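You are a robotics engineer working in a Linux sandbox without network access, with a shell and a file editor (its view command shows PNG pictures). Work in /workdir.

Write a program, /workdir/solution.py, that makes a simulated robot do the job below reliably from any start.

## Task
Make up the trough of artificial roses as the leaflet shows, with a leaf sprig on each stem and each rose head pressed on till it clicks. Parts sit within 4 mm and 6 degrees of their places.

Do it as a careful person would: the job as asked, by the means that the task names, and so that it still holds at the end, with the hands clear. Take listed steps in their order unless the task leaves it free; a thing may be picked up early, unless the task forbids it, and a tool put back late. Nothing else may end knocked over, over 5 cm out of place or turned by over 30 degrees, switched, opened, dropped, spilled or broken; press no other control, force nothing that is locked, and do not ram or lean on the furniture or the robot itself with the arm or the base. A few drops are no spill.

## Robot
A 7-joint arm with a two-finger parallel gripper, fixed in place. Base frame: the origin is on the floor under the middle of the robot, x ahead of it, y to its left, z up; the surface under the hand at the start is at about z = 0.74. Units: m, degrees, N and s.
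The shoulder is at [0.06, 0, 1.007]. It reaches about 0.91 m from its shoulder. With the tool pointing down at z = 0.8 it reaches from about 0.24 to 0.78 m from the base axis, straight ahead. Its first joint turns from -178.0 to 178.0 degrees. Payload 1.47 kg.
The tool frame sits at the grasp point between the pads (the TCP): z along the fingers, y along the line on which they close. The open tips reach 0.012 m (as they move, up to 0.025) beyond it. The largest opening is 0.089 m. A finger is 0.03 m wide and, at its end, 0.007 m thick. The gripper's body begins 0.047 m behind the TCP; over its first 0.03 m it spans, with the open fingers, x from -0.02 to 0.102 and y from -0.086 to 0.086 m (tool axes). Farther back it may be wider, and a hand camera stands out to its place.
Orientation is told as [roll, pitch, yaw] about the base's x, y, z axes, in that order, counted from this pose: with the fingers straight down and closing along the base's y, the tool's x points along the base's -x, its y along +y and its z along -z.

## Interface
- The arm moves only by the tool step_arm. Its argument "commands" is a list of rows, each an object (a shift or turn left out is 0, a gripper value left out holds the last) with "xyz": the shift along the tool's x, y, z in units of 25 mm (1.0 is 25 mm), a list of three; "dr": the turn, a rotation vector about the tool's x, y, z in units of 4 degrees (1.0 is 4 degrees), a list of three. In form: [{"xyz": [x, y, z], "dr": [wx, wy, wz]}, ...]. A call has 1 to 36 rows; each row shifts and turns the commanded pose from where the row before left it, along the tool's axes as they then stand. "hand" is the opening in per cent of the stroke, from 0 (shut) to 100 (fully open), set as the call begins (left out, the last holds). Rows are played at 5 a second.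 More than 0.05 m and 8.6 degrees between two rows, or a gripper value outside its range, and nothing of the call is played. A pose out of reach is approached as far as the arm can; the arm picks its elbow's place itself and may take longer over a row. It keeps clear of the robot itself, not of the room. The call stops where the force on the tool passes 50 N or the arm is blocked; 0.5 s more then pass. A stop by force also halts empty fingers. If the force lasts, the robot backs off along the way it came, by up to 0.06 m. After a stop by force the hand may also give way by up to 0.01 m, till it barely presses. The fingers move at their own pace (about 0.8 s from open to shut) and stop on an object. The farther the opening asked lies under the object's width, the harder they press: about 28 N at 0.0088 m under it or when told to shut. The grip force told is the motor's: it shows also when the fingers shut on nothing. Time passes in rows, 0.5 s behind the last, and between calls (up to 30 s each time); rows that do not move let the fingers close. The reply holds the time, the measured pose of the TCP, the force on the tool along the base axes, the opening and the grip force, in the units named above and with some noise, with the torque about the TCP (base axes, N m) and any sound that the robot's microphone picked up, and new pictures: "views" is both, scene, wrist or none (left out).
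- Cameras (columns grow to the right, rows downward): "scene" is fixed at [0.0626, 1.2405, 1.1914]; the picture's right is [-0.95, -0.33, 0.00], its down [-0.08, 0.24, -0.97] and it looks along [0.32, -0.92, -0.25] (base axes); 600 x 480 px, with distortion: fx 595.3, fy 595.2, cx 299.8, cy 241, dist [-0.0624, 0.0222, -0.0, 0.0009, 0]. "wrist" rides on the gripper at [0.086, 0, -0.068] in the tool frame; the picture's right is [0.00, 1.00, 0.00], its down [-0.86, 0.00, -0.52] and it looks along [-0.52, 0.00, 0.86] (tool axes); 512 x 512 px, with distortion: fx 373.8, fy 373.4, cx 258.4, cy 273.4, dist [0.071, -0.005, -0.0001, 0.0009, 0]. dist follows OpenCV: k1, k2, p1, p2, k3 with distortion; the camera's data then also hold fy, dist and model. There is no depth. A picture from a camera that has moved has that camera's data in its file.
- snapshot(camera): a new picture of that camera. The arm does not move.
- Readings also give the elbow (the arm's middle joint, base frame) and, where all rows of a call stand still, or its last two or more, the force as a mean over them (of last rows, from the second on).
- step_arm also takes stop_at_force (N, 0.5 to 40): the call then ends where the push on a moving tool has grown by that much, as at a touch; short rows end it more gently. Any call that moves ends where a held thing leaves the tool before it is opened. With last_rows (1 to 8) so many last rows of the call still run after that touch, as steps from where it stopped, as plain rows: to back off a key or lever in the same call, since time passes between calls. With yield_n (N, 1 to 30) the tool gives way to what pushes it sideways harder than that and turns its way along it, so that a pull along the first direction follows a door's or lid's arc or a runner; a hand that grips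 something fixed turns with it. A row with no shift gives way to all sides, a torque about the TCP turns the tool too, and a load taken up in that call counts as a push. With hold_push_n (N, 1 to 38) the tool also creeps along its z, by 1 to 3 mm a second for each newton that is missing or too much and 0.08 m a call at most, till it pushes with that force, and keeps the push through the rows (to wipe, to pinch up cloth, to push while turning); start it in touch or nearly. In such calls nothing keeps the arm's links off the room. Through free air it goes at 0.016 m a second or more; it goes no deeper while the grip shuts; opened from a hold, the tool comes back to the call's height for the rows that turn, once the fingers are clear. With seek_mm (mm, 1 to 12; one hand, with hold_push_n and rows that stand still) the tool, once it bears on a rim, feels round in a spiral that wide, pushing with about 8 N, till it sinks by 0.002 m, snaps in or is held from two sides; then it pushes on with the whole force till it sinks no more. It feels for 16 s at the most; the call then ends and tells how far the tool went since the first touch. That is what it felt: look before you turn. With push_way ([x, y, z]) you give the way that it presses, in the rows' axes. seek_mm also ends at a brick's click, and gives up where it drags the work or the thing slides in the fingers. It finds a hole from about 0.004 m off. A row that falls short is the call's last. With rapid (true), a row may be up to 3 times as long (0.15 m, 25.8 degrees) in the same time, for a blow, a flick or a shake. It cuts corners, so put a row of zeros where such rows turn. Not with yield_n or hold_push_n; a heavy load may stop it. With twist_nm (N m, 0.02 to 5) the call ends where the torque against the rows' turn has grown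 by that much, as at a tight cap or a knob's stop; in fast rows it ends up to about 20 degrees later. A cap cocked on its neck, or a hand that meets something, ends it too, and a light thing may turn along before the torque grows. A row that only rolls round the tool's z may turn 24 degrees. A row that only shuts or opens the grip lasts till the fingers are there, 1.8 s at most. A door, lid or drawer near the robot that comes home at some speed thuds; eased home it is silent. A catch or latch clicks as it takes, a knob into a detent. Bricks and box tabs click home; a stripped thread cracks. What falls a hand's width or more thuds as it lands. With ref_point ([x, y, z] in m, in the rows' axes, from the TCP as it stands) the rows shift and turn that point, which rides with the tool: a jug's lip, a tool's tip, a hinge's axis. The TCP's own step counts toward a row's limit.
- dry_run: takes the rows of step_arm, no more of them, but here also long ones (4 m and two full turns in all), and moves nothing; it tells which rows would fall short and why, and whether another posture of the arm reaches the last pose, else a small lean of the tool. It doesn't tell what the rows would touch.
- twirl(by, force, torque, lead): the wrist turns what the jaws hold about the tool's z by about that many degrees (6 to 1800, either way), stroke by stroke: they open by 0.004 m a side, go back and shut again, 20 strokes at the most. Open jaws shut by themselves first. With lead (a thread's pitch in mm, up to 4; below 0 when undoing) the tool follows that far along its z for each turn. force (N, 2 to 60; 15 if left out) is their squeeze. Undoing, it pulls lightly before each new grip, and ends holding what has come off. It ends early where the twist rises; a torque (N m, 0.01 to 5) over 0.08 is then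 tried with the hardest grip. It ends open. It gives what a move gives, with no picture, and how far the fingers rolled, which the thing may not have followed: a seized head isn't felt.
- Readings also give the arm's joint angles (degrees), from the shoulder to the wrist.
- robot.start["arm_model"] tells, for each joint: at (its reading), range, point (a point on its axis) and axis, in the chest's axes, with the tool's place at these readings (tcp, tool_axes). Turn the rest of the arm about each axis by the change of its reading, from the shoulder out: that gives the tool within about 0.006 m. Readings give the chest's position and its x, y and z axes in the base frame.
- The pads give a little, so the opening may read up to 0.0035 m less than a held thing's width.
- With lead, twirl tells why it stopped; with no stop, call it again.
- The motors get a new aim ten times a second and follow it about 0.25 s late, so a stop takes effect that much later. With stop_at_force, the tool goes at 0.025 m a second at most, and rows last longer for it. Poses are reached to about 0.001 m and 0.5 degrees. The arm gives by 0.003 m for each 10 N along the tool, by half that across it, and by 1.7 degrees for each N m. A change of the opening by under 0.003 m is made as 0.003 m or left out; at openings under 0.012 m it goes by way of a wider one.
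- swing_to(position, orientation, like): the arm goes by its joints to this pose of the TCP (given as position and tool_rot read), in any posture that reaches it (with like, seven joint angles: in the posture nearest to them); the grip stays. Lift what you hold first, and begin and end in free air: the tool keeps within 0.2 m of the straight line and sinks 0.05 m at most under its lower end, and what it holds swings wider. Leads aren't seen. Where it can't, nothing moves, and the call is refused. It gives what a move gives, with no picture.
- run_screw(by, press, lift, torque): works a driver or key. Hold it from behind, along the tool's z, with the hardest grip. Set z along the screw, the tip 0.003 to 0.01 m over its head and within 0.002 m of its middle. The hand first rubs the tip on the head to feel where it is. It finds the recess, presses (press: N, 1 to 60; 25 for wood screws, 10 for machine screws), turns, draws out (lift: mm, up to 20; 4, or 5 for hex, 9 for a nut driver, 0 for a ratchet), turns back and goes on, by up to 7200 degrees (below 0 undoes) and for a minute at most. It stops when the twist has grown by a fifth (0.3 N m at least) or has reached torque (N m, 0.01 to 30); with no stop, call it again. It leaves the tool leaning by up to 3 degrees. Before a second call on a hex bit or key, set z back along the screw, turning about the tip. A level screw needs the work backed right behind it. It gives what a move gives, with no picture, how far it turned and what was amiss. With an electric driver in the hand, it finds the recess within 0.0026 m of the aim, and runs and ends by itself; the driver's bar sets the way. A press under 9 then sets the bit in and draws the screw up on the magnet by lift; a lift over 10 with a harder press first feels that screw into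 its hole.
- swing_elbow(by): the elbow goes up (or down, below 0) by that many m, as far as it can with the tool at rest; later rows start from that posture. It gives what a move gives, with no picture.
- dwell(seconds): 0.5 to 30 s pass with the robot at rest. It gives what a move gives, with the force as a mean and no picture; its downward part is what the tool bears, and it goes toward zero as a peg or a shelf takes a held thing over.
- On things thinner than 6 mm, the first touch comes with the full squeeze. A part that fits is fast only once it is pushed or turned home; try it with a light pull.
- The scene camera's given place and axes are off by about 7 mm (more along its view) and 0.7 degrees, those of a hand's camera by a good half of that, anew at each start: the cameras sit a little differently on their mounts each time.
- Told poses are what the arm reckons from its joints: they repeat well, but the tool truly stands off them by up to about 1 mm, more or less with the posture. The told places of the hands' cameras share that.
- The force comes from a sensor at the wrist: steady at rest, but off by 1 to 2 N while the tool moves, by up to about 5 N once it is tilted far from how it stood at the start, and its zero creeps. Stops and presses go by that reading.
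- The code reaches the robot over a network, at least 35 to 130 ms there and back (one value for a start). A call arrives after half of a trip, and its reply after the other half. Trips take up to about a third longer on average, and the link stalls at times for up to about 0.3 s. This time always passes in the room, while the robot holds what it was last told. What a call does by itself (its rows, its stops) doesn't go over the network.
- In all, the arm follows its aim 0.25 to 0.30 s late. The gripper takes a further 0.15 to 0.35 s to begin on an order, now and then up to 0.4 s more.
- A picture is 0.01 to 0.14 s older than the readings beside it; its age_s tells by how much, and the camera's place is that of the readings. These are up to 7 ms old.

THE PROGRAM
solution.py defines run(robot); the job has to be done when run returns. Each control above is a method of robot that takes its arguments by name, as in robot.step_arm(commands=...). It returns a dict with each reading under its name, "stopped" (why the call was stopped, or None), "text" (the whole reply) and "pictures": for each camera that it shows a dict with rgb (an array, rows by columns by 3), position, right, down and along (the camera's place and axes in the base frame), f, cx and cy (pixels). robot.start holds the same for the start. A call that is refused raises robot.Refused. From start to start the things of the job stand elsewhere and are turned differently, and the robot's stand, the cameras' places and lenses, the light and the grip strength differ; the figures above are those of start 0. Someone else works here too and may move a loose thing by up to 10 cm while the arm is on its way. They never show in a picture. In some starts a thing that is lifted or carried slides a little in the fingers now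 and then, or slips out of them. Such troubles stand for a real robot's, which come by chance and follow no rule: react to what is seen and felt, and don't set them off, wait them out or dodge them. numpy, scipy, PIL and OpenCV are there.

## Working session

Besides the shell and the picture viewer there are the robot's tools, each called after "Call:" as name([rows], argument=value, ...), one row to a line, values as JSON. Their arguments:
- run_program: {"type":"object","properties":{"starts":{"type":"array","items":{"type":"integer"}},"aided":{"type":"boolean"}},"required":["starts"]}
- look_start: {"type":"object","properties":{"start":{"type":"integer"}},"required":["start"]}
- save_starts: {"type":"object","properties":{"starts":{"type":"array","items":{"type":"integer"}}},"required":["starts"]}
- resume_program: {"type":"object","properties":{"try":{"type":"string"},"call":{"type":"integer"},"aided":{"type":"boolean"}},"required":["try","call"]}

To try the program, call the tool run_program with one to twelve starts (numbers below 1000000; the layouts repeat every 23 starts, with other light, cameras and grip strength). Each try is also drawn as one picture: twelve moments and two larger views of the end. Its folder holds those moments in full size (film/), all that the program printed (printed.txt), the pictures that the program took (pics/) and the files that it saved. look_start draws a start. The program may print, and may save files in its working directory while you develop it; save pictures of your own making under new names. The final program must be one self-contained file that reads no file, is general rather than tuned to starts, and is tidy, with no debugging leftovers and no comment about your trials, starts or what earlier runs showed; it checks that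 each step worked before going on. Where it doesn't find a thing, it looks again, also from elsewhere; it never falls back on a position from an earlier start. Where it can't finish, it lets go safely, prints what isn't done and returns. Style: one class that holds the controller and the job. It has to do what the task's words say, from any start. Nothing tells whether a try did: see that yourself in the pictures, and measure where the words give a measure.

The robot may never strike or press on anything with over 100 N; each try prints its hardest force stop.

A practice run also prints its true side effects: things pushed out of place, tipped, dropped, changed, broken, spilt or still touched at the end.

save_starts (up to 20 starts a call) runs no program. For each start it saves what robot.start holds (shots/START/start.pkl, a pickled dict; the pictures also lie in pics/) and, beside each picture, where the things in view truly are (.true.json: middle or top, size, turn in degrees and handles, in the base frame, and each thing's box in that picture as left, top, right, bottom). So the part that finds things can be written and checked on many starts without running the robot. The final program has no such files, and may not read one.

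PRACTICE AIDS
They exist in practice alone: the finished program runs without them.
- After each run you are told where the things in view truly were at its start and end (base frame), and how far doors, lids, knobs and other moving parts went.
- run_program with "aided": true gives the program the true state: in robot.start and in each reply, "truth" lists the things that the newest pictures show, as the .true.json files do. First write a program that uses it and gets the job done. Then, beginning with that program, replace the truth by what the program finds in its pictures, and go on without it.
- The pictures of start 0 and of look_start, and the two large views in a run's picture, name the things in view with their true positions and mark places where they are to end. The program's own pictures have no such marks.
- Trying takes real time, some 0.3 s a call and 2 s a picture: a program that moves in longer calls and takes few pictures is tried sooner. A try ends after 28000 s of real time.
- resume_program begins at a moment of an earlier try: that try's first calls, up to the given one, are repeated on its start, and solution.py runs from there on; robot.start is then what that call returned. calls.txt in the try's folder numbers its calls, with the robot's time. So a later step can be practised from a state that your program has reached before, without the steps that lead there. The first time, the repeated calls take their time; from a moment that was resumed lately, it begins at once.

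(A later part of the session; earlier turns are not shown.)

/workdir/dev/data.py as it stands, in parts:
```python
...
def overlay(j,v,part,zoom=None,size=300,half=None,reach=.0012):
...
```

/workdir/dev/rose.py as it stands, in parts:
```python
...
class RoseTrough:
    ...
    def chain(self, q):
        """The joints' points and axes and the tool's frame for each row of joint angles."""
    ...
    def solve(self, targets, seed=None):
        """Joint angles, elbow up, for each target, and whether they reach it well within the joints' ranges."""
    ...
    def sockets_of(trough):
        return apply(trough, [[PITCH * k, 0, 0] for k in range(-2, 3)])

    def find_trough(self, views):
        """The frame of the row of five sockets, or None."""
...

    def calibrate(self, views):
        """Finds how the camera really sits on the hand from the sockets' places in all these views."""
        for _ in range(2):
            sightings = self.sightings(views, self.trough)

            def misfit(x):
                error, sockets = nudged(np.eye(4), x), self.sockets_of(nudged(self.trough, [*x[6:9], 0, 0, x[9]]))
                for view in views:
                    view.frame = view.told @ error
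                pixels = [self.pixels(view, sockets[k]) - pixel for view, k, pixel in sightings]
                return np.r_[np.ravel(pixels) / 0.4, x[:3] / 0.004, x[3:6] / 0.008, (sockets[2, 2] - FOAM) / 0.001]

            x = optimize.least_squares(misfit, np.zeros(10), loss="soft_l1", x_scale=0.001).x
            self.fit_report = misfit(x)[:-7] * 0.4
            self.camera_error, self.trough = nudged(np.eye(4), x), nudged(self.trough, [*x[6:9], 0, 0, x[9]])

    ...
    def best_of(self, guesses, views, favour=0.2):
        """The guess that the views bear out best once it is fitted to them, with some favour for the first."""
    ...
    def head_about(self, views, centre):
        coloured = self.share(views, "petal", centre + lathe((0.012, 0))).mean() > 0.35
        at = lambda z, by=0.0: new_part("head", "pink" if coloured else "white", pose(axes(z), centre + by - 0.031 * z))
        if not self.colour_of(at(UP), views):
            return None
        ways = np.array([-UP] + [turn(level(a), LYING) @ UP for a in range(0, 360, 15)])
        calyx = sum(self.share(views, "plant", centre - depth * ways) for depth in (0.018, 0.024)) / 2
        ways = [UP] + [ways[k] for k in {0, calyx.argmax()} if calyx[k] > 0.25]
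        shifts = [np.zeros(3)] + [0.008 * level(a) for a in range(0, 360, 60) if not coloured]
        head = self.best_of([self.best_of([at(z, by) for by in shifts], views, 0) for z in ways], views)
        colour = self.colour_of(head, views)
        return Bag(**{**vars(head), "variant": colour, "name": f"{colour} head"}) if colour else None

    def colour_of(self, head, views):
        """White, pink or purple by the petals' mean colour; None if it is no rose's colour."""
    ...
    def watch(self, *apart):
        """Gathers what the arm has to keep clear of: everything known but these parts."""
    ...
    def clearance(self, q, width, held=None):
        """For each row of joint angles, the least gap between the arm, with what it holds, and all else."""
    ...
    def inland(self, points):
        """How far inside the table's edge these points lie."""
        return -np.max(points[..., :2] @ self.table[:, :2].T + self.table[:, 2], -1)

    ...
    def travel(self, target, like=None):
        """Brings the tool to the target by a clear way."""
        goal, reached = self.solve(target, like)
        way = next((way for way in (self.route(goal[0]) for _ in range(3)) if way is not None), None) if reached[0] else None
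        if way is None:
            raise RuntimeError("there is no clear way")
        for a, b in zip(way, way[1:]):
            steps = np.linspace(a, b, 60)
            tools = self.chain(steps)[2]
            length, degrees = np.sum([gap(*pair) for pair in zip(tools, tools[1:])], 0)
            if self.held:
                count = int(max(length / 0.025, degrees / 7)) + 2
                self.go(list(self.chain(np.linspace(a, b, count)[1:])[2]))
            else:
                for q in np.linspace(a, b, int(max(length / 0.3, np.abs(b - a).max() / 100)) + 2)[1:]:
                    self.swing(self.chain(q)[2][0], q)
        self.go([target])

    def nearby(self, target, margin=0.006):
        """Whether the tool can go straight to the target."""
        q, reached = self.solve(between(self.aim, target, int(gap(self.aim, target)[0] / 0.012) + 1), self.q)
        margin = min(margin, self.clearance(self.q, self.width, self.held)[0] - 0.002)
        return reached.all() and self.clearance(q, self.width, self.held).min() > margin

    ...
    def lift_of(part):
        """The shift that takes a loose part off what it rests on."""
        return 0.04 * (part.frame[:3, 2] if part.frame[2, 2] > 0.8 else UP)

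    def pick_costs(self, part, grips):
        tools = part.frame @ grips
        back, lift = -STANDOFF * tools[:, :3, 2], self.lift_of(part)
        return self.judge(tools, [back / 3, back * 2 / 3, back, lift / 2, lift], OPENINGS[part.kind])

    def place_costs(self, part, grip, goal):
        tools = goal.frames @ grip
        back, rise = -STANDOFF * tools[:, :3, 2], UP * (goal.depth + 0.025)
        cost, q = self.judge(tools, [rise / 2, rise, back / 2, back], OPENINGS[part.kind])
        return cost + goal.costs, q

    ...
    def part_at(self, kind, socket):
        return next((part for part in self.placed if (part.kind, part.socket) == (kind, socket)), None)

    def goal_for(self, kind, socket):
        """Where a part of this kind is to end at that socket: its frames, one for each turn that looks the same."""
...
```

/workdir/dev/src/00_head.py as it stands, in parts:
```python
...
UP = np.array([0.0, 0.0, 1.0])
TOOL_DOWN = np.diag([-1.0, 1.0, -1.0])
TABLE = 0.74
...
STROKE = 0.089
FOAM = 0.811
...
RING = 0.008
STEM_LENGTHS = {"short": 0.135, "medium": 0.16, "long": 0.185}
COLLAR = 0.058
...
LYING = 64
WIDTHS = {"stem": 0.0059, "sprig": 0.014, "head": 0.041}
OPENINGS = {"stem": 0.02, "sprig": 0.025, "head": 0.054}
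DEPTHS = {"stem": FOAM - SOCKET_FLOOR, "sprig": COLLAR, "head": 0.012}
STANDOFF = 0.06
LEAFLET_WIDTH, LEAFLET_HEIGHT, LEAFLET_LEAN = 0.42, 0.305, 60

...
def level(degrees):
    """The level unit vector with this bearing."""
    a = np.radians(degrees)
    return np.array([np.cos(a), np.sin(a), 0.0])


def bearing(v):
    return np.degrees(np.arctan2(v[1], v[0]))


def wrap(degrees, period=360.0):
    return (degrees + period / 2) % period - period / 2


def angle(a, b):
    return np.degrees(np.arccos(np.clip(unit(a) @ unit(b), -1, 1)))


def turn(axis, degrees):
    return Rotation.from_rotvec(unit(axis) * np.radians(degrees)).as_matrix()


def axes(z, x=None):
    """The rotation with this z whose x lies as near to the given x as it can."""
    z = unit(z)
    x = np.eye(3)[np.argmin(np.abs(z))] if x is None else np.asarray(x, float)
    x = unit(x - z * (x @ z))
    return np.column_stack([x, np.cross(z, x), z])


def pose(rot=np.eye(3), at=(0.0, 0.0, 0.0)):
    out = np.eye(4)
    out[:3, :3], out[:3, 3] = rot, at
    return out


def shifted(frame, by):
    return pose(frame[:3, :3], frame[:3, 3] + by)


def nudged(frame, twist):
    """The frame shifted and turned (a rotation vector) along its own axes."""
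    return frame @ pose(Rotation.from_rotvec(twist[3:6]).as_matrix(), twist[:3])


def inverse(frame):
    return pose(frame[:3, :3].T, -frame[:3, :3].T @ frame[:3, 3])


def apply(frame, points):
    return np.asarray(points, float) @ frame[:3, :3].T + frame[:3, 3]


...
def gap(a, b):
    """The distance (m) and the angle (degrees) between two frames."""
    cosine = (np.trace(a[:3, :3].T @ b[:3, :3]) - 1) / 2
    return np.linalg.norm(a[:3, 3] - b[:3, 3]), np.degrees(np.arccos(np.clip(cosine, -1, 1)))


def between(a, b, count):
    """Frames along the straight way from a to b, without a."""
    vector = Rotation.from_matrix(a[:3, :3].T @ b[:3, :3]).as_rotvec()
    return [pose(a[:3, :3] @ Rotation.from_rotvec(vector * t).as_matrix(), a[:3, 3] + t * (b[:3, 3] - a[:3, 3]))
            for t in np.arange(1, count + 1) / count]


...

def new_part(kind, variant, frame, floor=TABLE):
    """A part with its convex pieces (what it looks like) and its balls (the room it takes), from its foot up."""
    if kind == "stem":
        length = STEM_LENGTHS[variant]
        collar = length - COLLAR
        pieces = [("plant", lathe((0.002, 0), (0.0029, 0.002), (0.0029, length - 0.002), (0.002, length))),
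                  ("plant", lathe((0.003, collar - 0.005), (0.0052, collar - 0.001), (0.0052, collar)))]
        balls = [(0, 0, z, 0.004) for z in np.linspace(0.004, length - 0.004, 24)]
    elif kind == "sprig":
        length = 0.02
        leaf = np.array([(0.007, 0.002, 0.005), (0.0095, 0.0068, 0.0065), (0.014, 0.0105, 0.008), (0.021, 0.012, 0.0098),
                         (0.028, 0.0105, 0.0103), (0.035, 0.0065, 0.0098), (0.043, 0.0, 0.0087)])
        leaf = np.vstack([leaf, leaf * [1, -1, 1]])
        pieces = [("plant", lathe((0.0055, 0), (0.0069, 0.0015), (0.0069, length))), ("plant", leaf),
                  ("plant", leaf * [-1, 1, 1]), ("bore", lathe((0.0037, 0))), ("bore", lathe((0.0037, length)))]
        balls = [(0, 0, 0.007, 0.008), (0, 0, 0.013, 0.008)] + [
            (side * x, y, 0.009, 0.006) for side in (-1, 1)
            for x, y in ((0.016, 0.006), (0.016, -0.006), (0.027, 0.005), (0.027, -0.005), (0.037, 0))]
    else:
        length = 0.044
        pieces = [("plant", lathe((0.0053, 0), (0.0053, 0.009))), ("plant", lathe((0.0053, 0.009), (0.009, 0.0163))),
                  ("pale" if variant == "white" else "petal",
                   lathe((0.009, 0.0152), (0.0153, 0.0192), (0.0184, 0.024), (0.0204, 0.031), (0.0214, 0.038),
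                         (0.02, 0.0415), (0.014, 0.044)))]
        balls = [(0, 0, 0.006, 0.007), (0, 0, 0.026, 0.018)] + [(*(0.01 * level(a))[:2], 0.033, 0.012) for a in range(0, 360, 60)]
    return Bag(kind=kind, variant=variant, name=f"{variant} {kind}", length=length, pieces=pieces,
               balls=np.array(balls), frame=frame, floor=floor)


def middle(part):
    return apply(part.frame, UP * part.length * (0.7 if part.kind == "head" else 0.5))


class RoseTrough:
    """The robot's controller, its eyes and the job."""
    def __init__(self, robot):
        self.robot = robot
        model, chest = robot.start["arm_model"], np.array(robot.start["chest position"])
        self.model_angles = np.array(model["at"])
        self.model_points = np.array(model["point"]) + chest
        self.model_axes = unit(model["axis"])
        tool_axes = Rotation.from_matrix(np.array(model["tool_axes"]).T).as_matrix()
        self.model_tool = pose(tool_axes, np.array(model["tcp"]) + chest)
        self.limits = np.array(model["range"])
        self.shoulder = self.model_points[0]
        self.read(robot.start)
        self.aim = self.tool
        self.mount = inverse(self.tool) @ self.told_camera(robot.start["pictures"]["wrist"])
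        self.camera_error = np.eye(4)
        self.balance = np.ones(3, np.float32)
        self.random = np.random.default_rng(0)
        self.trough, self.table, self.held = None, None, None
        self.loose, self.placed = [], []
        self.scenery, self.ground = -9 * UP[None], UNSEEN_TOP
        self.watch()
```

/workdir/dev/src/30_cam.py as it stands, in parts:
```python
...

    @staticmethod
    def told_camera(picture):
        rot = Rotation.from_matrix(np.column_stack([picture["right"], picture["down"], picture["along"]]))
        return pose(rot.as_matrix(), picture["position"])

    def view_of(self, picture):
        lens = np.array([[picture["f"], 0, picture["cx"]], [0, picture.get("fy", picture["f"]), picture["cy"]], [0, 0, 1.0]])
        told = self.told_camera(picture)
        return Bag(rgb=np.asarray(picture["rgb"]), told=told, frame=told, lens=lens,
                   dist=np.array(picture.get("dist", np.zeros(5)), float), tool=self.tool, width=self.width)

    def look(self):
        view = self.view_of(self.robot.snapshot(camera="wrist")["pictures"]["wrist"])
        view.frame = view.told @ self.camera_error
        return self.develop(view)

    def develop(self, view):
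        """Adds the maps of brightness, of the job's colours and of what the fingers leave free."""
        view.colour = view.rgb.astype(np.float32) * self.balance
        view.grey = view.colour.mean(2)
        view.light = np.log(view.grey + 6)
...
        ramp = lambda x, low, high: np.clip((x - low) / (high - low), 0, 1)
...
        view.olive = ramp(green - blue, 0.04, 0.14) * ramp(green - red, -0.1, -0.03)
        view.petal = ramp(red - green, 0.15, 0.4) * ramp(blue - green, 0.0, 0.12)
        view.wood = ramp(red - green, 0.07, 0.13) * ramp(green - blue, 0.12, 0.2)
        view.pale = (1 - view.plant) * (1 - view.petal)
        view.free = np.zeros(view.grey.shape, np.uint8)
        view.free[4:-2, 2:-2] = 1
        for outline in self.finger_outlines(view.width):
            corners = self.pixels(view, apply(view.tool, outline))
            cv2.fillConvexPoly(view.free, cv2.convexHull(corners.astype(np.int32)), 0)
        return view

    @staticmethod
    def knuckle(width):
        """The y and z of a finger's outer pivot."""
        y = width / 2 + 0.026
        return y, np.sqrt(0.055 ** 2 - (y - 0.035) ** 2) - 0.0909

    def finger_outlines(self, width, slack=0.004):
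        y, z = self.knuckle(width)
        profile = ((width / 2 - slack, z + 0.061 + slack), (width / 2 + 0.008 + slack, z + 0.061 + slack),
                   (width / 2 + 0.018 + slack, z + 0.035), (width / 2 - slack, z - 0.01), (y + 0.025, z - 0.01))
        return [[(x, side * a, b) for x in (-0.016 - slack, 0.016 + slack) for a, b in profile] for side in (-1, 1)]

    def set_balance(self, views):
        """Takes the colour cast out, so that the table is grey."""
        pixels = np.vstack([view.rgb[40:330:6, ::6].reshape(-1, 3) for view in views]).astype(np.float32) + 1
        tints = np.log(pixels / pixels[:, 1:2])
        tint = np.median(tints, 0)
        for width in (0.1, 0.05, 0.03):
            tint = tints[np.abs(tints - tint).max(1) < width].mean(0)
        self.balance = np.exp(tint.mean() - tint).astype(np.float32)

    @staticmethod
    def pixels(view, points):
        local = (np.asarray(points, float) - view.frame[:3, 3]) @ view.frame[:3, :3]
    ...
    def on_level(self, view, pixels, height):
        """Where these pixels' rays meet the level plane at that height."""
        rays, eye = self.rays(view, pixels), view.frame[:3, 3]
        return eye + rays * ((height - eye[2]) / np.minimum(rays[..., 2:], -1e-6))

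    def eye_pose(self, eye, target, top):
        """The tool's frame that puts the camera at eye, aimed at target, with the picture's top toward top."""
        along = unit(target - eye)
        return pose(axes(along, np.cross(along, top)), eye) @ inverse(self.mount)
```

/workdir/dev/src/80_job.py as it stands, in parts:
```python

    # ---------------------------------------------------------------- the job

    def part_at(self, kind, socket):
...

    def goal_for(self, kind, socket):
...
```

```bash
cd /workdir/dev; cat > src/20_move.py <<'E'

    # ---------------------------------------------------------------- moving

    def read(self, reply):
        """Takes in the readings; a part that has left the fingers is a setback."""
        rot = Rotation.from_euler("xyz", reply["tool_rot"], degrees=True).as_matrix() @ TOOL_DOWN
        self.tool = pose(rot, reply["position"])
        self.q = np.array(reply["joint angles"], float)
        self.width = reply["grip_width"]
        self.force = np.array(reply["wrist_force"])
        self.clicked = self.clicked or any(word in reply["text"].partition("heard")[2] for word in ("snap", "click"))
        stopped = reply["stopped"]
        if stopped:
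            self.aim = self.tool
        if self.held and ("left the tool" in (stopped or "") or self.width < 0.3 * WIDTHS[self.held.kind]):
            name, self.held = self.held.name, None
            raise RuntimeError(f"the {name} slipped out of the fingers")
        return stopped

    def play(self, frames, **options):
        """Sends the tool through these frames, one row each. Returns why it stopped, or None."""
        for first in range(0, len(frames), 36):
            rows = []
            for frame in frames[first:first + 36]:
                step = inverse(self.aim) @ frame
                spin = np.degrees(Rotation.from_matrix(step[:3, :3]).as_rotvec())
                rows.append({"xyz": (step[:3, 3] / 0.025).tolist(), "dr": (spin / 4).tolist()})
                self.aim = frame
            stopped = self.read(self.robot.step_arm(commands=rows, **options))
            if stopped:
                return stopped
        return None

    def go(self, frames, **options):
        """Plays frames that nothing should stop."""
        stopped = self.play(frames, **options)
        if stopped:
            raise RuntimeError(stopped)

    def line(self, target, pace=0.025, **options):
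        distance, degrees = gap(self.aim, target)
        self.go(between(self.aim, target, int(max(distance / pace, degrees / 7)) + 1), **options)

    def settle(self, target):
        """Goes straight to the target and takes out what the arm falls short of it."""
        self.line(target, 0.015)
        if gap(self.tool, target)[0] > 0.0004:
            self.go([shifted(self.aim, target[:3, 3] - self.tool[:3, 3])])

    def swing(self, q):
        self.aim = self.chain(q)[2][0]
        rpy = Rotation.from_matrix(self.aim[:3, :3] @ TOOL_DOWN).as_euler("xyz", degrees=True)
        stopped = self.read(self.robot.swing_to(position=self.aim[:3, 3].tolist(), orientation=rpy.tolist(), like=q.tolist()))
        if stopped:
            raise RuntimeError(stopped)

    def grip(self, width):
        self.play([self.aim], hand=float(np.clip(100 * width / STROKE, 0, 100)))
E
python3 - <<'E'
s=open('/workdir/dev/src/00_head.py').read()
s=s.replace("        self.read(robot.start)\n","        self.trough, self.table, self.held, self.clicked = None, None, None, False\n        self.read(robot.start)\n").replace("        self.trough, self.table, self.held = None, None, None\n","")
s=s.replace("STEM_LENGTHS =","""LEAFLET = {"stem": ("short", "medium", "long", "medium", "short"), "sprig": ("leaf",) * 5,
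           "head": ("white", "pink", "purple", "pink", "white")}
STEM_LENGTHS =""").replace("LEAFLET_WIDTH, LEAFLET_HEIGHT, LEAFLET_LEAN","CARD_WIDTH, CARD_HEIGHT, CARD_LEAN")
s=s.replace("def middle(part):","""def moved(part, frame, **changes):
    return Bag(**{**vars(part), "frame": frame, **changes})


def middle(part):""")
open('/workdir/dev/src/00_head.py','w').write(s)
s=open('/workdir/dev/src/60_scene.py').read().replace("LEAFLET_","CARD_"); open('/workdir/dev/src/60_scene.py','w').write(s)
s=open('/workdir/dev/src/65_find.py').read().replace('Bag(**{**vars(head), "variant": colour, "name": f"{colour} head"})','new_part("head", colour, head.frame, borne=head.borne)'); open('/workdir/dev/src/65_find.py','w').write(s)
s=open('/workdir/dev/src/00_head.py').read().replace("floor=TABLE):","floor=TABLE, borne=0.0):").replace("floor=floor)","floor=floor, borne=borne)"); open('/workdir/dev/src/00_head.py','w').write(s)
s=open('/workdir/dev/src/70_plan.py').read().replace("self.swing(self.chain(q)[2][0], q)","self.swing(q)").replace("        self.go([target])\n","").replace("""            steps = np.linspace(a, b, 60)
            tools = self.chain(steps)[2]
""","""            tools = self.chain(np.linspace(a, b, 30))[2]
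"""); open('/workdir/dev/src/70_plan.py','w').write(s)
s=open('/workdir/dev/src/30_cam.py').read()
a=s.index("    def view_of"); b=s.index("    @staticmethod\n    def knuckle")
s=s[:a]+'''    def view_of(self, picture):
        """The picture with its camera, and with maps of its brightness and of the job's colours."""
        lens = np.array([[picture["f"], 0, picture["cx"]], [0, picture.get("fy", picture["f"]), picture["cy"]], [0, 0, 1.0]])
        told = self.told_camera(picture)
        return self.develop(Bag(rgb=np.asarray(picture["rgb"]), told=told, frame=told, lens=lens,
                                dist=np.array(picture.get("dist", np.zeros(5)), float)))

    def develop(self, view):
        view.colour = view.rgb.astype(np.float32) * self.balance
        view.grey = view.colour.mean(2)
        red, green, blue = np.moveaxis(np.log(cv2.GaussianBlur(view.colour, (0, 0), 0.7) + 6), 2, 0)
        ramp = lambda x, low, high: np.clip((x - low) / (high - low), 0, 1)
        view.plant = ramp(green - red + (green - blue) / 2, 0.19, 0.32) * ramp(green - blue, 0.14, 0.28)
        view.olive = ramp(green - blue, 0.04, 0.14) * ramp(green - red, -0.1, -0.03)
        view.petal = ramp(red - green, 0.15, 0.4) * ramp(blue - green, 0.0, 0.12)
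        view.wood = ramp(red - green, 0.07, 0.13) * ramp(green - blue, 0.12, 0.2)
        view.pale = (1 - view.plant) * (1 - view.petal)
        return view

    def look(self):
        """A view of the room from the wrist; its in_hand is the same picture as a view of the held part, in the tool's frame."""
        view = self.view_of(self.robot.snapshot(camera="wrist")["pictures"]["wrist"])
        view.frame = view.told @ self.camera_error
        in_hand = moved(view, self.mount @ self.camera_error, free=np.zeros(view.grey.shape, np.uint8))
        in_hand.free[4:-2, 2:-2] = 1
        hull = lambda points: cv2.convexHull(self.pixels(in_hand, points).astype(np.int32))
        for outline in self.finger_outlines(self.width):
            cv2.fillConvexPoly(in_hand.free, hull(outline), 0)
        view.free, view.in_hand = in_hand.free.copy(), in_hand
        for _, points in self.held.pieces if self.held else ():
            cv2.fillConvexPoly(view.free, hull(apply(self.held.frame, points)), 0)
            cv2.polylines(view.free, [hull(apply(self.held.frame, points))], True, 0, 13)
        return view

'''+s[b:]
s=s.replace("slack=0.004","slack=0.002").replace("(-0.016 - slack, 0.016 + slack)","(-0.015 - slack, 0.015 + slack)")
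s=s.replace("        self.balance = np.exp(tint.mean() - tint).astype(np.float32)\n","        self.balance = np.exp(tint.mean() - tint).astype(np.float32)\n        for view in views:\n            self.develop(view)\n")
open('/workdir/dev/src/30_cam.py','w').write(s)
s=open('/workdir/dev/src/40_trough.py').read().replace("view.light","np.log(view.grey + 6)")
a=s.index("    def calibrate")
s=s[:a]+'''    def fit_trough(self, views, calibrate=False):
        """Sets the trough, and if asked how the camera really sits on the hand, by the sockets' places in these views."""
        for _ in range(2):
            sightings = self.sightings(views, self.trough)
            if len({k for _, k, _ in sightings}) < 2 or len(sightings) < 3:
                return False
            spreads = np.r_[0.01, 0.01, 0.1, np.repeat([0.004, 0.008] if calibrate else [], 3)]

            def misfit(x):
                sockets = self.sockets_of(nudged(self.trough, [*x[1:3], x[0], 0, 0, x[3]]))
                if calibrate:
                    self.camera_error = nudged(np.eye(4), x[4:])
                    for view in views:
                        view.frame = view.told @ self.camera_error
                pixels = [self.pixels(view, sockets[k]) - pixel for view, k, pixel in sightings]
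                return np.r_[np.ravel(pixels) / 0.4, x[1:] / spreads, (sockets[2, 2] - FOAM) / 0.0005]

            x = optimize.least_squares(misfit, np.zeros(len(spreads) + 1), loss="soft_l1", x_scale=0.001).x
            misfit(x)
            self.trough = nudged(self.trough, [*x[1:3], x[0], 0, 0, x[3]])
        return True
'''
open('/workdir/dev/src/40_trough.py','w').write(s)
E
cat > src/75_look.py <<'E'

    # ---------------------------------------------------------------- looking about

    def look_from(self, targets):
        """Views from those of these tool frames that can be reached."""
        views = []
        for target in targets:
            if self.nearby(target) and gap(self.aim, target)[1] < 40:
                self.line(target, 0.025 if self.held else 0.04)
            else:
                q, reached = self.solve(target)
                if not reached[0] or self.clearance(q, self.width, self.held)[0] < 0.012:
                    continue
                self.travel(target)
            views.append(self.look())
        return views

    def overhead(self, azimuth, radius):
        """The tool's frame that has the camera look straight down from there."""
        eye = (self.shoulder + radius * level(azimuth)) * [1, 1, 0] + UP * 1.2
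        return self.eye_pose(eye, eye - UP, level(azimuth))

    def seek_trough(self):
        """Looks for the trough, beginning where the room's camera shows green and pink things."""
        room = self.view_of(self.robot.snapshot(camera="scene")["pictures"]["scene"])
        spots = self.on_level(room, np.vstack([np.argwhere(room.plant + room.petal > 0.5)[:, ::-1], [0, 0]]), TABLE + 0.03) - self.shoulder
        spots = spots[np.linalg.norm(spots[:, :2], axis=1) < 0.9]
        first = bearing(np.median(spots, 0) if len(spots) else self.tool[:3, 3] - self.shoulder)
        views = []
        for aside in (0, 20, -20, -45, 45, 70, -70):
            views += self.look_from([self.overhead(first + aside, radius) for radius in (0.52, 0.62)])
            self.set_balance(views)
            self.trough = self.find_trough(views)
            if self.trough is not None:
                return views
        raise RuntimeError("the trough is nowhere to be seen")

    def survey(self):
        """Looks the whole work place over from above, from other places each time."""
        self.watch()
        if not self.held:
            self.grip(0.07)
        first = self.table is None
        extra = self.seek_trough() if first else []
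        centre = bearing(self.trough[:3, 3] - self.shoulder)
        columns, radii = ((np.arange(-45, 46, 15), (0.48, 0.58, 0.68)), (np.arange(-52, 53, 13), (0.42, 0.53, 0.64, 0.74)))[self.surveys % 2]
        self.surveys += 1
        views = self.look_from([self.overhead(centre + aside, radius) for k, aside in enumerate(columns) for radius in radii[::(-1) ** k]])
        if first:
            above = (self.shoulder + 0.52 * level(centre)) * [1, 1, 0] + UP * 1.08
            extra += self.look_from([pose(axes(-UP, level(centre + yaw)), above) for yaw in (-150, -90, -30, 30, 90, 150)])
            self.set_balance(views + extra)
        if not self.placed or not self.fit_trough(views):
            found = self.find_trough(views)
            if found is None:
                raise RuntimeError("the trough is out of sight")
            self.trough = found @ pose(turn(UP, 180 * (found[:3, 0] @ self.trough[:3, 0] < 0)))
            self.fit_trough(views + extra, calibrate=first)
        self.map_out(views)
        self.stale = False

    def look_around(self, point):
        """Views of the point from here and from three places close by, with the tool turned as it is."""
        home, views = self.aim, [self.look()]
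        eye = views[0].frame
        distance = max(0.165, apply(inverse(eye), point)[2] + 0.015)
        for across, down in ((-0.045, -0.015), (0, -0.06), (0.045, -0.015)):
            for back, up in ((0, 0), (0, 0.03), (0.04, 0), (0.04, 0.05)):
                target = shifted(home, point - apply(eye, [across, down, distance + back]) + UP * up)
                if self.nearby(target):
                    self.line(target)
                    views.append(self.look())
                    break
        return views

    def return_to(self, target):
        if self.nearby(target):
            self.line(target)
        else:
            self.travel(target, self.q)
E
cat >> src/80_job.py <<'E'

    def resting_places(self, part):
        """A goal on free table where the part can be set down, to be taken up again by another grip."""
        self.watch(part)
        centre = bearing(self.trough[:3, 3] - self.shoulder)
        radii, asides = np.meshgrid(np.arange(0.36, 0.63, 0.02), np.arange(-46, 47, 2))
        spots = np.array([(self.shoulder + r * level(centre + a)) * [1, 1, 0] for r, a in zip(radii.flat, asides.flat)])
        room = np.minimum(spatial.cKDTree(self.obstacles.data[:, :2]).query(spots[:, :2])[0], self.inland(spots) - 0.015)
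        room -= {"stem": part.length / 2, "sprig": 0.043, "head": 0.03}[part.kind]
        worth = 60 * np.minimum(room, 0.05) - 5 * np.abs(radii.ravel() - 0.48)
        tilts = {"stem": (90,), "sprig": (0, 30, 50), "head": (0, LYING)}[part.kind]
        points = np.vstack([points for _, points in part.pieces]) - UP * part.length / 2
        frames, costs = [], []
        for _ in range(4):
            k = np.argmax(np.where(room > 0.005, worth, -np.inf))
            for tilt in {side * tilt for tilt in tilts for side in (1, -1)} if room[k] > 0.005 else ():
                for yaw in range(0, 360, 30):
                    rot = turn(UP, yaw) @ turn([0, 1, 0], tilt)
                    frames.append(pose(rot, spots[k] + UP * (TABLE + 0.001 - np.min(points @ rot[2]))) @ pose(at=-UP * part.length / 2))
                    costs.append(6 + abs(tilt) / 20 - worth[k])
            room[np.linalg.norm(spots - spots[k], axis=1) < 0.07] = 0
        if not frames:
            raise RuntimeError("there is no free place on the table")
        return Bag(frames=np.array(frames), costs=np.array(costs), depth=0.0, stem=None, socket=None)

    def choose(self, kind, socket):
        """The plan for the loose part that is easiest to bring to that socket, if need be by way of the table."""
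        parts = [part for part in self.loose if (part.kind, part.variant) == (kind, LEAFLET[kind][socket])]
        parts = sorted(parts, key=lambda part: -part.borne)[:sum(
            variant == LEAFLET[kind][socket] and not self.part_at(kind, k) for k, variant in enumerate(LEAFLET[kind]))]
        if not parts:
            raise RuntimeError(f"no {LEAFLET[kind][socket]} {kind} is in sight")
        plans = [plan for plan in (self.plan(part, self.goal_for(kind, socket)) for part in parts) if plan]
        if min([plan.cost for plan in plans] + [np.inf]) > 10:
            plans += [plan for plan in (self.plan(part, self.resting_places(part)) for part in parts) if plan]
        if not plans:
            raise RuntimeError(f"the {parts[0].name} can't be gripped where it lies")
        return min(plans, key=lambda plan: plan.cost)

    def examine(self, part, views):
        """Sets the part's pose from close views. Returns False if it proves to be another part or to lie otherwise."""
        flip = pose(at=UP * part.length) @ pose(turn([1, 0, 0], 180))
        guesses = [moved(part, part.frame)]
        if part.kind == "stem":
            guesses += [new_part("stem", variant, part.frame, part.floor) for variant in STEM_LENGTHS if variant != part.variant]
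        if part.kind != "head" and part.floor == TABLE:
            guesses += [moved(guess, guess.frame @ flip) for guess in guesses]
        best = self.best_of(guesses, views, 0.03)
        if best.borne < 0.6:
            raise RuntimeError(f"the {part.name} is no longer where it was")
        if part.kind == "head":
            best = new_part("head", self.colour_of(best, views) or part.variant, best.frame, borne=best.borne)
        same = best.name == part.name and gap(best.frame, part.frame)[1] < 15
        vars(part).update(vars(best))
        return same

    def pick(self, plan):
        """Takes up the plan's part, unless a close look calls for a new plan."""
        part, back = plan.part, pose(at=-STANDOFF * UP)
        self.watch()
        self.grip(OPENINGS[part.kind])
        self.travel(part.frame @ plan.grip @ back, plan.q)
        same = self.examine(part, self.look_around(apply(part.frame @ plan.grip, 0.02 * UP)))
        self.watch(part)
        if not same or np.isinf(self.pick_costs(part, plan.grip[None])[0][0]):
            return
        target = part.frame @ plan.grip
        self.watch()
        self.return_to(target @ back)
        self.way_out = target @ back
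        self.line(target @ pose(at=-0.012 * UP), 0.005, stop_at_force=6)
        self.line(target, 0.002, stop_at_force=5)
        seen = moved(part, part.frame)
        borne = self.fit(seen, [self.look()], (0.002, 0.002, 0.001, 0.01, 0.01, 0.05))
        if borne < 0.4 or np.linalg.norm(middle(seen) - middle(part)) > 0.003:
            raise RuntimeError(f"the {part.name} has moved away from the fingers")
        self.grip(0)
        if abs(self.width - WIDTHS[part.kind]) > 0.002 + 0.06 * WIDTHS[part.kind]:
            self.grip(max(self.width + 0.008, OPENINGS[part.kind]))
            raise RuntimeError(f"the fingers did not close on the {part.name}")
        own = inverse(self.tool) @ part.frame
        across = own[:3, 0] if part.kind == "sprig" else np.cross([0, 1, 0], own[:3, 2]) * -1
        centre = apply(own, inverse(own)[2, 3] * UP) * [1, 0, 1]
        squared = axes(own[:3, 2] * [1, 0, 1], across)
        self.held = moved(part, pose(squared, centre - squared[:, 2] * inverse(own)[2, 3]), floor=-1.0)
        self.loose = [other for other in self.loose if other is not part]
        self.line(shifted(self.aim, self.lift_of(part)), 0.006)
        self.way_out = None
        self.watch()
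        self.feel_held([self.look()])

    def feel_held(self, views):
        """Sets where the held part sits between the fingers, from the pictures."""
        held = self.held
        pivot = pose(axes(held.frame[:3, 2], np.cross([0, 1, 0], held.frame[:3, 2])),
                     apply(held.frame, UP * apply(inverse(held.frame), 0.012 * UP)[2]))
        spread = (0.0012, 0.0003, 0.003, 0.003, 0.03, 0.1 if held.kind == "sprig" else 0.001)
        guesses = [moved(held, pivot @ pose(at=UP * by) @ inverse(pivot) @ held.frame) for by in (0, -0.006, 0.006)]
        for guess in guesses:
            guess.borne = self.fit(guess, [view.in_hand for view in views], spread, pivot, (0.004, 0.003, 0.002, 0.0012, 0.0012))
        guesses[0].evidence += 3
        best = max(guesses, key=lambda guess: guess.evidence)
        if best.borne > 0.35:
            self.held = best

    def carry_to(self, goal):
        """Brings the held part over the goal. Returns the number of the goal's frame that suits the grip best."""
        self.watch(goal.stem)
        costs, q = self.place_costs(self.held, inverse(self.held.frame), goal)
        k = np.argmin(costs + np.abs(q[:, 6] - self.q[6]) / 200)
        if np.isinf(costs[k]):
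            return None
        self.watch()
        self.travel(shifted(goal.frames[k], UP * (goal.depth + 0.022)) @ inverse(self.held.frame), q[k])
        return k

    def let_go(self):
        """Opens the fingers and draws them back. Returns the part as it was left."""
        part, self.held = moved(self.held, self.tool @ self.held.frame, floor=TABLE), None
        self.way_out = self.aim @ pose(at=-STANDOFF * UP)
        self.grip(OPENINGS[part.kind])
        self.line(self.way_out, 0.01)
        self.way_out = None
        return part

    def set_down(self):
        """Puts the held part on a free place of the table and finds it again."""
        goal = self.resting_places(self.held)
        k = self.carry_to(goal)
        if k is None:
            raise RuntimeError(f"the {self.held.name} can't be set down")
        self.feel_held([self.look()])
        self.play(between(self.aim, goal.frames[k] @ inverse(self.held.frame), 14), stop_at_force=3)
        part = self.let_go()
        self.loose.append(part)
        self.watch()
        views = self.look_around(middle(part))
        found = self.head_about(views, middle(part)) if part.kind == "head" else self.best_of([part], views)
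        if not found or found.borne < 0.7:
            raise RuntimeError(f"the {part.name} did not stay as it was set down")
        self.loose[-1] = found

    def refit_stem(self, stem, views):
        """Sets how the stem leans in its socket."""
        socket = self.sockets_of(self.trough)[stem.socket]
        way = stem.frame[:3, 2]
        stem.frame = pose(stem.frame[:3, :3], socket - way * DEPTHS["stem"])
        return self.fit(stem, views, (0.0005, 0.0005, 0.0003, 0.015, 0.015, 0.001), pose(at=socket), (0.005, 0.003, 0.002, 0.0012, 0.0012))

    def slide_home(self, seat, depth):
        """Lowers the held part along the seat's axis till it bears. Returns how far above the seat it is then."""
        heights = np.r_[np.arange(depth + 0.003, depth - 0.0055, -0.001), np.arange(depth - 0.008, 0.004, -0.004), np.arange(0.004, -0.0045, -0.001)]
        start = self.aim
        self.play([shifted(start, seat[:3, 2] * (height - depth - 0.004)) for height in heights], stop_at_force=3)
        return apply(inverse(seat), apply(self.tool, self.held.frame[:3, 3]))[2]

    def press(self, seat):
        """Pushes the held head on till it clicks, keeping it over the stem as the arm gives."""
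        for _ in range(14):
            off = apply(inverse(seat), apply(self.tool, self.held.frame[:3, 3]))
            if self.clicked or self.force @ seat[:3, 2] - self.resting > 27 or off[2] < -0.008:
                break
            self.play([shifted(self.aim, seat[:3, :3] @ [-0.6 * off[0], -0.6 * off[1], -0.0013])])

    def place(self, socket):
        """Fits the held part at that socket."""
        kind = self.held.kind
        goal = self.goal_for(kind, socket)
        k = self.carry_to(goal)
        if k is None:
            return self.set_down()
        views = self.look_around(apply(goal.frames[k], UP * goal.depth))
        if not self.fit_trough(views) and not goal.stem:
            raise RuntimeError("the trough is no longer where it was")
        if goal.stem and self.refit_stem(goal.stem, views) < 0.35:
            raise RuntimeError("the stem is no longer where it was")
        self.feel_held(views[-2:])
        self.watch()
        seat = self.goal_for(kind, socket).frames[k]
        over = lambda height, aside=np.zeros(3): shifted(seat, aside + seat[:3, 2] * (goal.depth + height)) @ inverse(self.held.frame)
        self.return_to(over(0.02))
        self.way_out = self.aim
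        self.clicked = False
        for aside in [np.zeros(3)] + [size * level(a) for size in (0.002, 0.004) for a in range(0, 360, int(0.12 / size))]:
            self.feel_held([self.look()])
            self.settle(over(0.004, seat[:3, :3] @ aside))
            self.resting = self.force @ seat[:3, 2]
            short = self.slide_home(seat, goal.depth)
            if short < 0.005:
                break
            self.line(shifted(self.aim, seat[:3, 2] * (goal.depth + 0.01 - short)), 0.006)
        else:
            raise RuntimeError(f"the {self.held.name} does not go on")
        if kind == "head":
            self.press(seat)
        upright = pose(axes(UP, seat[:3, 0]), [*self.sockets_of(self.trough)[socket, :2], apply(self.tool, self.held.frame[:3, 3])[2]])
        self.aim, stays = self.aim, upright @ inverse(self.held.frame)
        self.settle(shifted(self.tool, 0.0003 * UP) if kind != "head" else stays)
        part = self.let_go()
        part.socket, part.floor = socket, FOAM
        self.placed.append(part)
        self.watch()
        self.check(part)

    def check(self, part):
        """Makes sure that the part sits as the leaflet shows; if not, it counts as loose again."""
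        views = self.look_around(middle(part) if part.kind != "stem" else apply(part.frame, UP * (part.length - 0.03)))
        seat = self.goal_for(part.kind, part.socket).frames[0]
        part.borne = self.fit(part, views, (0.003, 0.003, 0.005, 0.03, 0.03, 0.1))
        off = apply(inverse(seat), part.frame[:3, 3])
        askew = abs(wrap(bearing(part.frame[:3, 0]) - bearing(seat[:3, 0]), 180)) if part.kind == "sprig" else 0
        if part.borne < 0.4 or abs(off[2]) > 0.003 or np.hypot(*off[:2]) > 0.006 or askew > 4 or (part.kind == "head" and not self.clicked):
            print(f"the {part.name} does not sit right", part.borne, off, askew, self.clicked)

    def back_off(self):
        """After a setback: takes the hand out of whatever it was in."""
        way_out, self.way_out = self.way_out, None
        if way_out is not None:
            if not self.held:
                self.grip(max(self.width, 0.02))
            self.play(between(self.aim, way_out, int(gap(self.aim, way_out)[0] / 0.008) + 2))

    def fill(self, kind, socket):
        """Gets a part of this kind onto that socket, with a new survey after each setback."""
        for _ in range(14):
            try:
                if self.stale:
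                    self.back_off()
                    self.survey()
                if not self.held:
                    plan = self.choose(kind, socket)
                    self.pick(plan)
                    if self.held and plan.goal.socket is None:
                        self.set_down()
                if self.held:
                    self.place(socket)
                if self.part_at(kind, socket):
                    return True
            except (RuntimeError, self.robot.Refused) as setback:
                print(f"setback: {setback}")
                self.aim, self.stale = self.tool if isinstance(setback, self.robot.Refused) else self.aim, True
        return False

    def run(self):
        self.line(shifted(self.aim, UP * max(0, 1.12 - self.aim[2, 3])))
        for kind in LEAFLET:
            for socket in (0, 4, 1, 3, 2):
                if not self.fill(kind, socket):
                    print(f"not done: {LEAFLET[kind][socket]} {kind} at socket {socket + 1}")
                    return
        self.look_from([self.overhead(bearing(self.trough[:3, 3] - self.shoulder), 0.45)])


def run(robot):
    RoseTrough(robot).run()
E
python3 - <<'E'
s=open('/workdir/dev/src/00_head.py').read()
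s=s.replace("        self.watch()\n","        self.stale, self.surveys, self.way_out, self.resting = True, 0, None, 0.0\n        self.watch()\n")
open('/workdir/dev/src/00_head.py','w').write(s)
E
./build.sh
cat > harness.py <<'E'
"""dev only: logs what the job does against the truth (if aided) to log.txt"""
import time,pickle,traceback,numpy as np,cv2,rose
from rose import *
class Spy:
    def __init__(s,r): s._r=r; s.start=r.start; s.Refused=r.Refused; s.truth=[]; s.clock=0; s.n=0; s.last=None
    def __getattr__(s,k):
        f=getattr(s._r,k)
        def g(**kw):
            rep=f(**kw); s.n+=1; s.clock=rep.get('clock',s.clock)
            if rep.get('truth'): s.truth=rep['truth']
            if k!='snapshot': s.last=rep
            heard=[l for l in rep['text'].split('\n') if l.startswith('heard')]
            if rep.get('stopped') or heard: s.job.log('   ',k,(rep.get('stopped') or '')[:70],*heard,rep.get('wrist_force'))
            return rep
        return g
def mm(x): return '['+' '.join('%.1f'%(1000*v) for v in x)+']'
class Job(RoseTrough):
    def __init__(s,r):
        s.f=open('log.txt','w'); spy=Spy(r); spy.job=s; s.nshot=0; super().__init__(spy)
    def log(s,*a): print(s.robot.n,'%.0fs'%s.robot.clock,*a,file=s.f,flush=True)
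    def err(s,p,frame=None,rot=None):
        F=p.frame if frame is None else frame; c=apply(F,UP*p.length/2); C=[t for t in s.robot.truth if p.kind in t['name']]
        if not C: return ''
        t=min(C,key=lambda t:np.linalg.norm(c-t['centre'])); e=c-t['centre']; e=e if rot is None else e@rot
        return 'err%s tilt%.1f/%s'%(mm(e),angle(F[:3,2],UP),t['tilt'])+(' yaw%.1f'%wrap(bearing(F[:3,0])-t['yaw'],180) if p.kind=='sprig' else '')
    def shot(s,tag,part,views):
        from data import overlay
        ims=[overlay(s,v,part,size=256) for v in views]; cv2.imwrite('o%04d_%s_%s.jpg'%(s.robot.n,tag,part.kind),np.hstack(ims)[:,:,::-1])
    def map_out(s,views):
        super().map_out(views); s.log('MAP',len(views),'loose',len(s.loose),[ (p.name,middle(p).round(2).tolist(),round(p.borne,2),round(angle(p.frame[:3,2],UP))) for p in s.loose if p.borne<.75 or p.frame[2,2]<.8],'cam',mm(s.camera_error[:3,3]),'trough',mm(s.trough[:3,3]))
    def choose(s,kind,socket):
        t=time.time(); p=super().choose(kind,socket); s.log('PLAN',p.part.name,'socket',p.goal.socket,middle(p.part).round(3),'cost %.1f theta %.0f'%(p.cost,angle(p.grip[:3,2],-UP)),'%.0fs'%(time.time()-t)); return p
    def examine(s,part,views):
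        try: return super().examine(part,views)
        finally: s.log(' examine',len(views),part.name,'b%.2f'%part.borne,s.err(part)); s.shot('exam',part,views)
    def fit(s,part,views,spread,*a):
        f=part.frame; b=super().fit(part,views,spread,*a)
        if tuple(spread)[:3]==(.002,.002,.001): s.log(' atgrasp b%.2f'%b,mm(part.frame[:3,3]-f[:3,3]),s.err(part)); s.shot('grasp',part,views)
        return b
    def feel_held(s,views):
        f=s.held.frame; super().feel_held(views); h=s.held
        s.log(' held b%.2f w%.1f'%(h.borne,s.width*1000),'shift',mm(h.frame[:3,3]-f[:3,3]),'%.1fdeg'%gap(f,h.frame)[1],s.err(h,s.tool@h.frame,s.tool[:3,:3])); s.shot('held',h,[v.in_hand for v in views])
    def refit_stem(s,stem,views):
        b=super().refit_stem(stem,views); s.log(' stem',len(views),'b%.2f'%b,s.err(stem)); s.shot('stem',stem,views); return b
    def slide_home(s,seat,depth):
        r=super().slide_home(seat,depth); s.log(' slide short %.1f'%(r*1000),'F',s.force); return r
    def press(s,seat):
        super().press(seat); s.log(' press',s.clicked,mm(apply(inverse(seat),apply(s.tool,s.held.frame[:3,3]))),'F',s.force)
    def check(s,part):
        try: return super().check(part)
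        finally: s.log('CHECK',part.name,'b%.2f'%part.borne,'off',mm(apply(inverse(s.goal_for(part.kind,part.socket).frames[0]),part.frame[:3,3])),s.err(part),'yawoff %.1f'%wrap(bearing(part.frame[:3,0])-bearing(s.trough[:3,1]),180) if part.kind=='sprig' else '')
    def back_off(s):
        s.log('BACKOFF',s.robot.last and s.robot.last['joint angles']); super().back_off()
def run(robot):
    j=Job(robot); rose.print=lambda *a:(j.log('PRINT',*a),print(*a))
    try: j.run()
    except Exception: j.log(traceback.format_exc()); print('CRASH')
    j.log('END')
E
cat > ../solution.py <<'E'
import sys
sys.path.insert(0,'/workdir/dev')
from harness import run
E
python3 -c "import harness"
```

```text
(no output)
```

Call:
run_program(starts=[9], aided=true)

```text
start 9: the program ran to its end; ended at 913 s after 799 calls; force stops 0; side effects: none; picture: runs/013_start9/film.png
truly, at the start (base frame, m): white flower trough middle [0.467, 0.464, 0.777], turned -24.0 degrees; short stem middle [0.231, 0.53, 0.814], turned -39.0 degrees; leaf sprig middle [0.405, 0.179, 0.75], turned 87.0 degrees; medium stem middle [0.27, 0.577, 0.826], turned -39.0 degrees; leaf sprig middle [0.542, 0.128, 0.75], turned 83.0 degrees; long stem middle [0.346, 0.669, 0.839], turned -39.0 degrees; leaf sprig middle [0.653, 0.199, 0.75], turned -58.0 degrees; medium stem middle [0.308, 0.623, 0.826], turned -39.0 degrees; leaf sprig middle [0.298, 0.354, 0.75], turned -26.0 degrees; short stem middle [0.191, 0.483, 0.813], turned -39.0 degrees; leaf sprig middle [0.392, 0.301, 0.75], turned -121.0 degrees; white rose head middle [0.236, 0.433, 0.762], turned 31.0 degrees; pink rose head middle [0.042, 0.485, 0.762], turned -82.0 degrees; purple rose head middle [0.216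, 0.663, 0.776], turned -157.0 degrees; pink rose head middle [0.308, 0.785, 0.762], turned -144.0 degrees; white rose head middle [0.115, 0.427, 0.762], turned 48.0 degrees
truly, at the end (base frame, m): white flower trough middle [0.467, 0.464, 0.777], turned -24.0 degrees; short stem middle [0.339, 0.521, 0.841], turned -47.0 degrees; leaf sprig middle [0.339, 0.52, 0.861], turned 66.0 degrees; medium stem middle [0.532, 0.435, 0.854], turned -62.0 degrees; leaf sprig middle [0.467, 0.464, 0.911], turned 67.0 degrees; long stem middle [0.467, 0.464, 0.866], turned -63.0 degrees; leaf sprig middle [0.403, 0.492, 0.886], turned -115.0 degrees; medium stem middle [0.403, 0.492, 0.854], turned -49.0 degrees; leaf sprig middle [0.533, 0.435, 0.886], turned 66.0 degrees; short stem middle [0.595, 0.408, 0.841], turned -78.0 degrees; leaf sprig middle [0.594, 0.407, 0.861], turned -114.0 degrees; white rose head middle [0.595, 0.407, 0.919], turned 6.0 degrees; pink rose head middle [0.534, 0.435, 0.944], turned -136.0 degrees; purple rose head middle [0.467, 0.464, 0.969], turned -180.0 degrees; pink rose head middle [0.403, 0.492, 0.944], turned -143.0 degrees; white rose head middle [0.339, 0.521, 0.919], turned 24.0 degrees
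the pink head does not sit right 0.9120194304520516 [-0.00079634  0.00027268  0.00316991] 0 True
```

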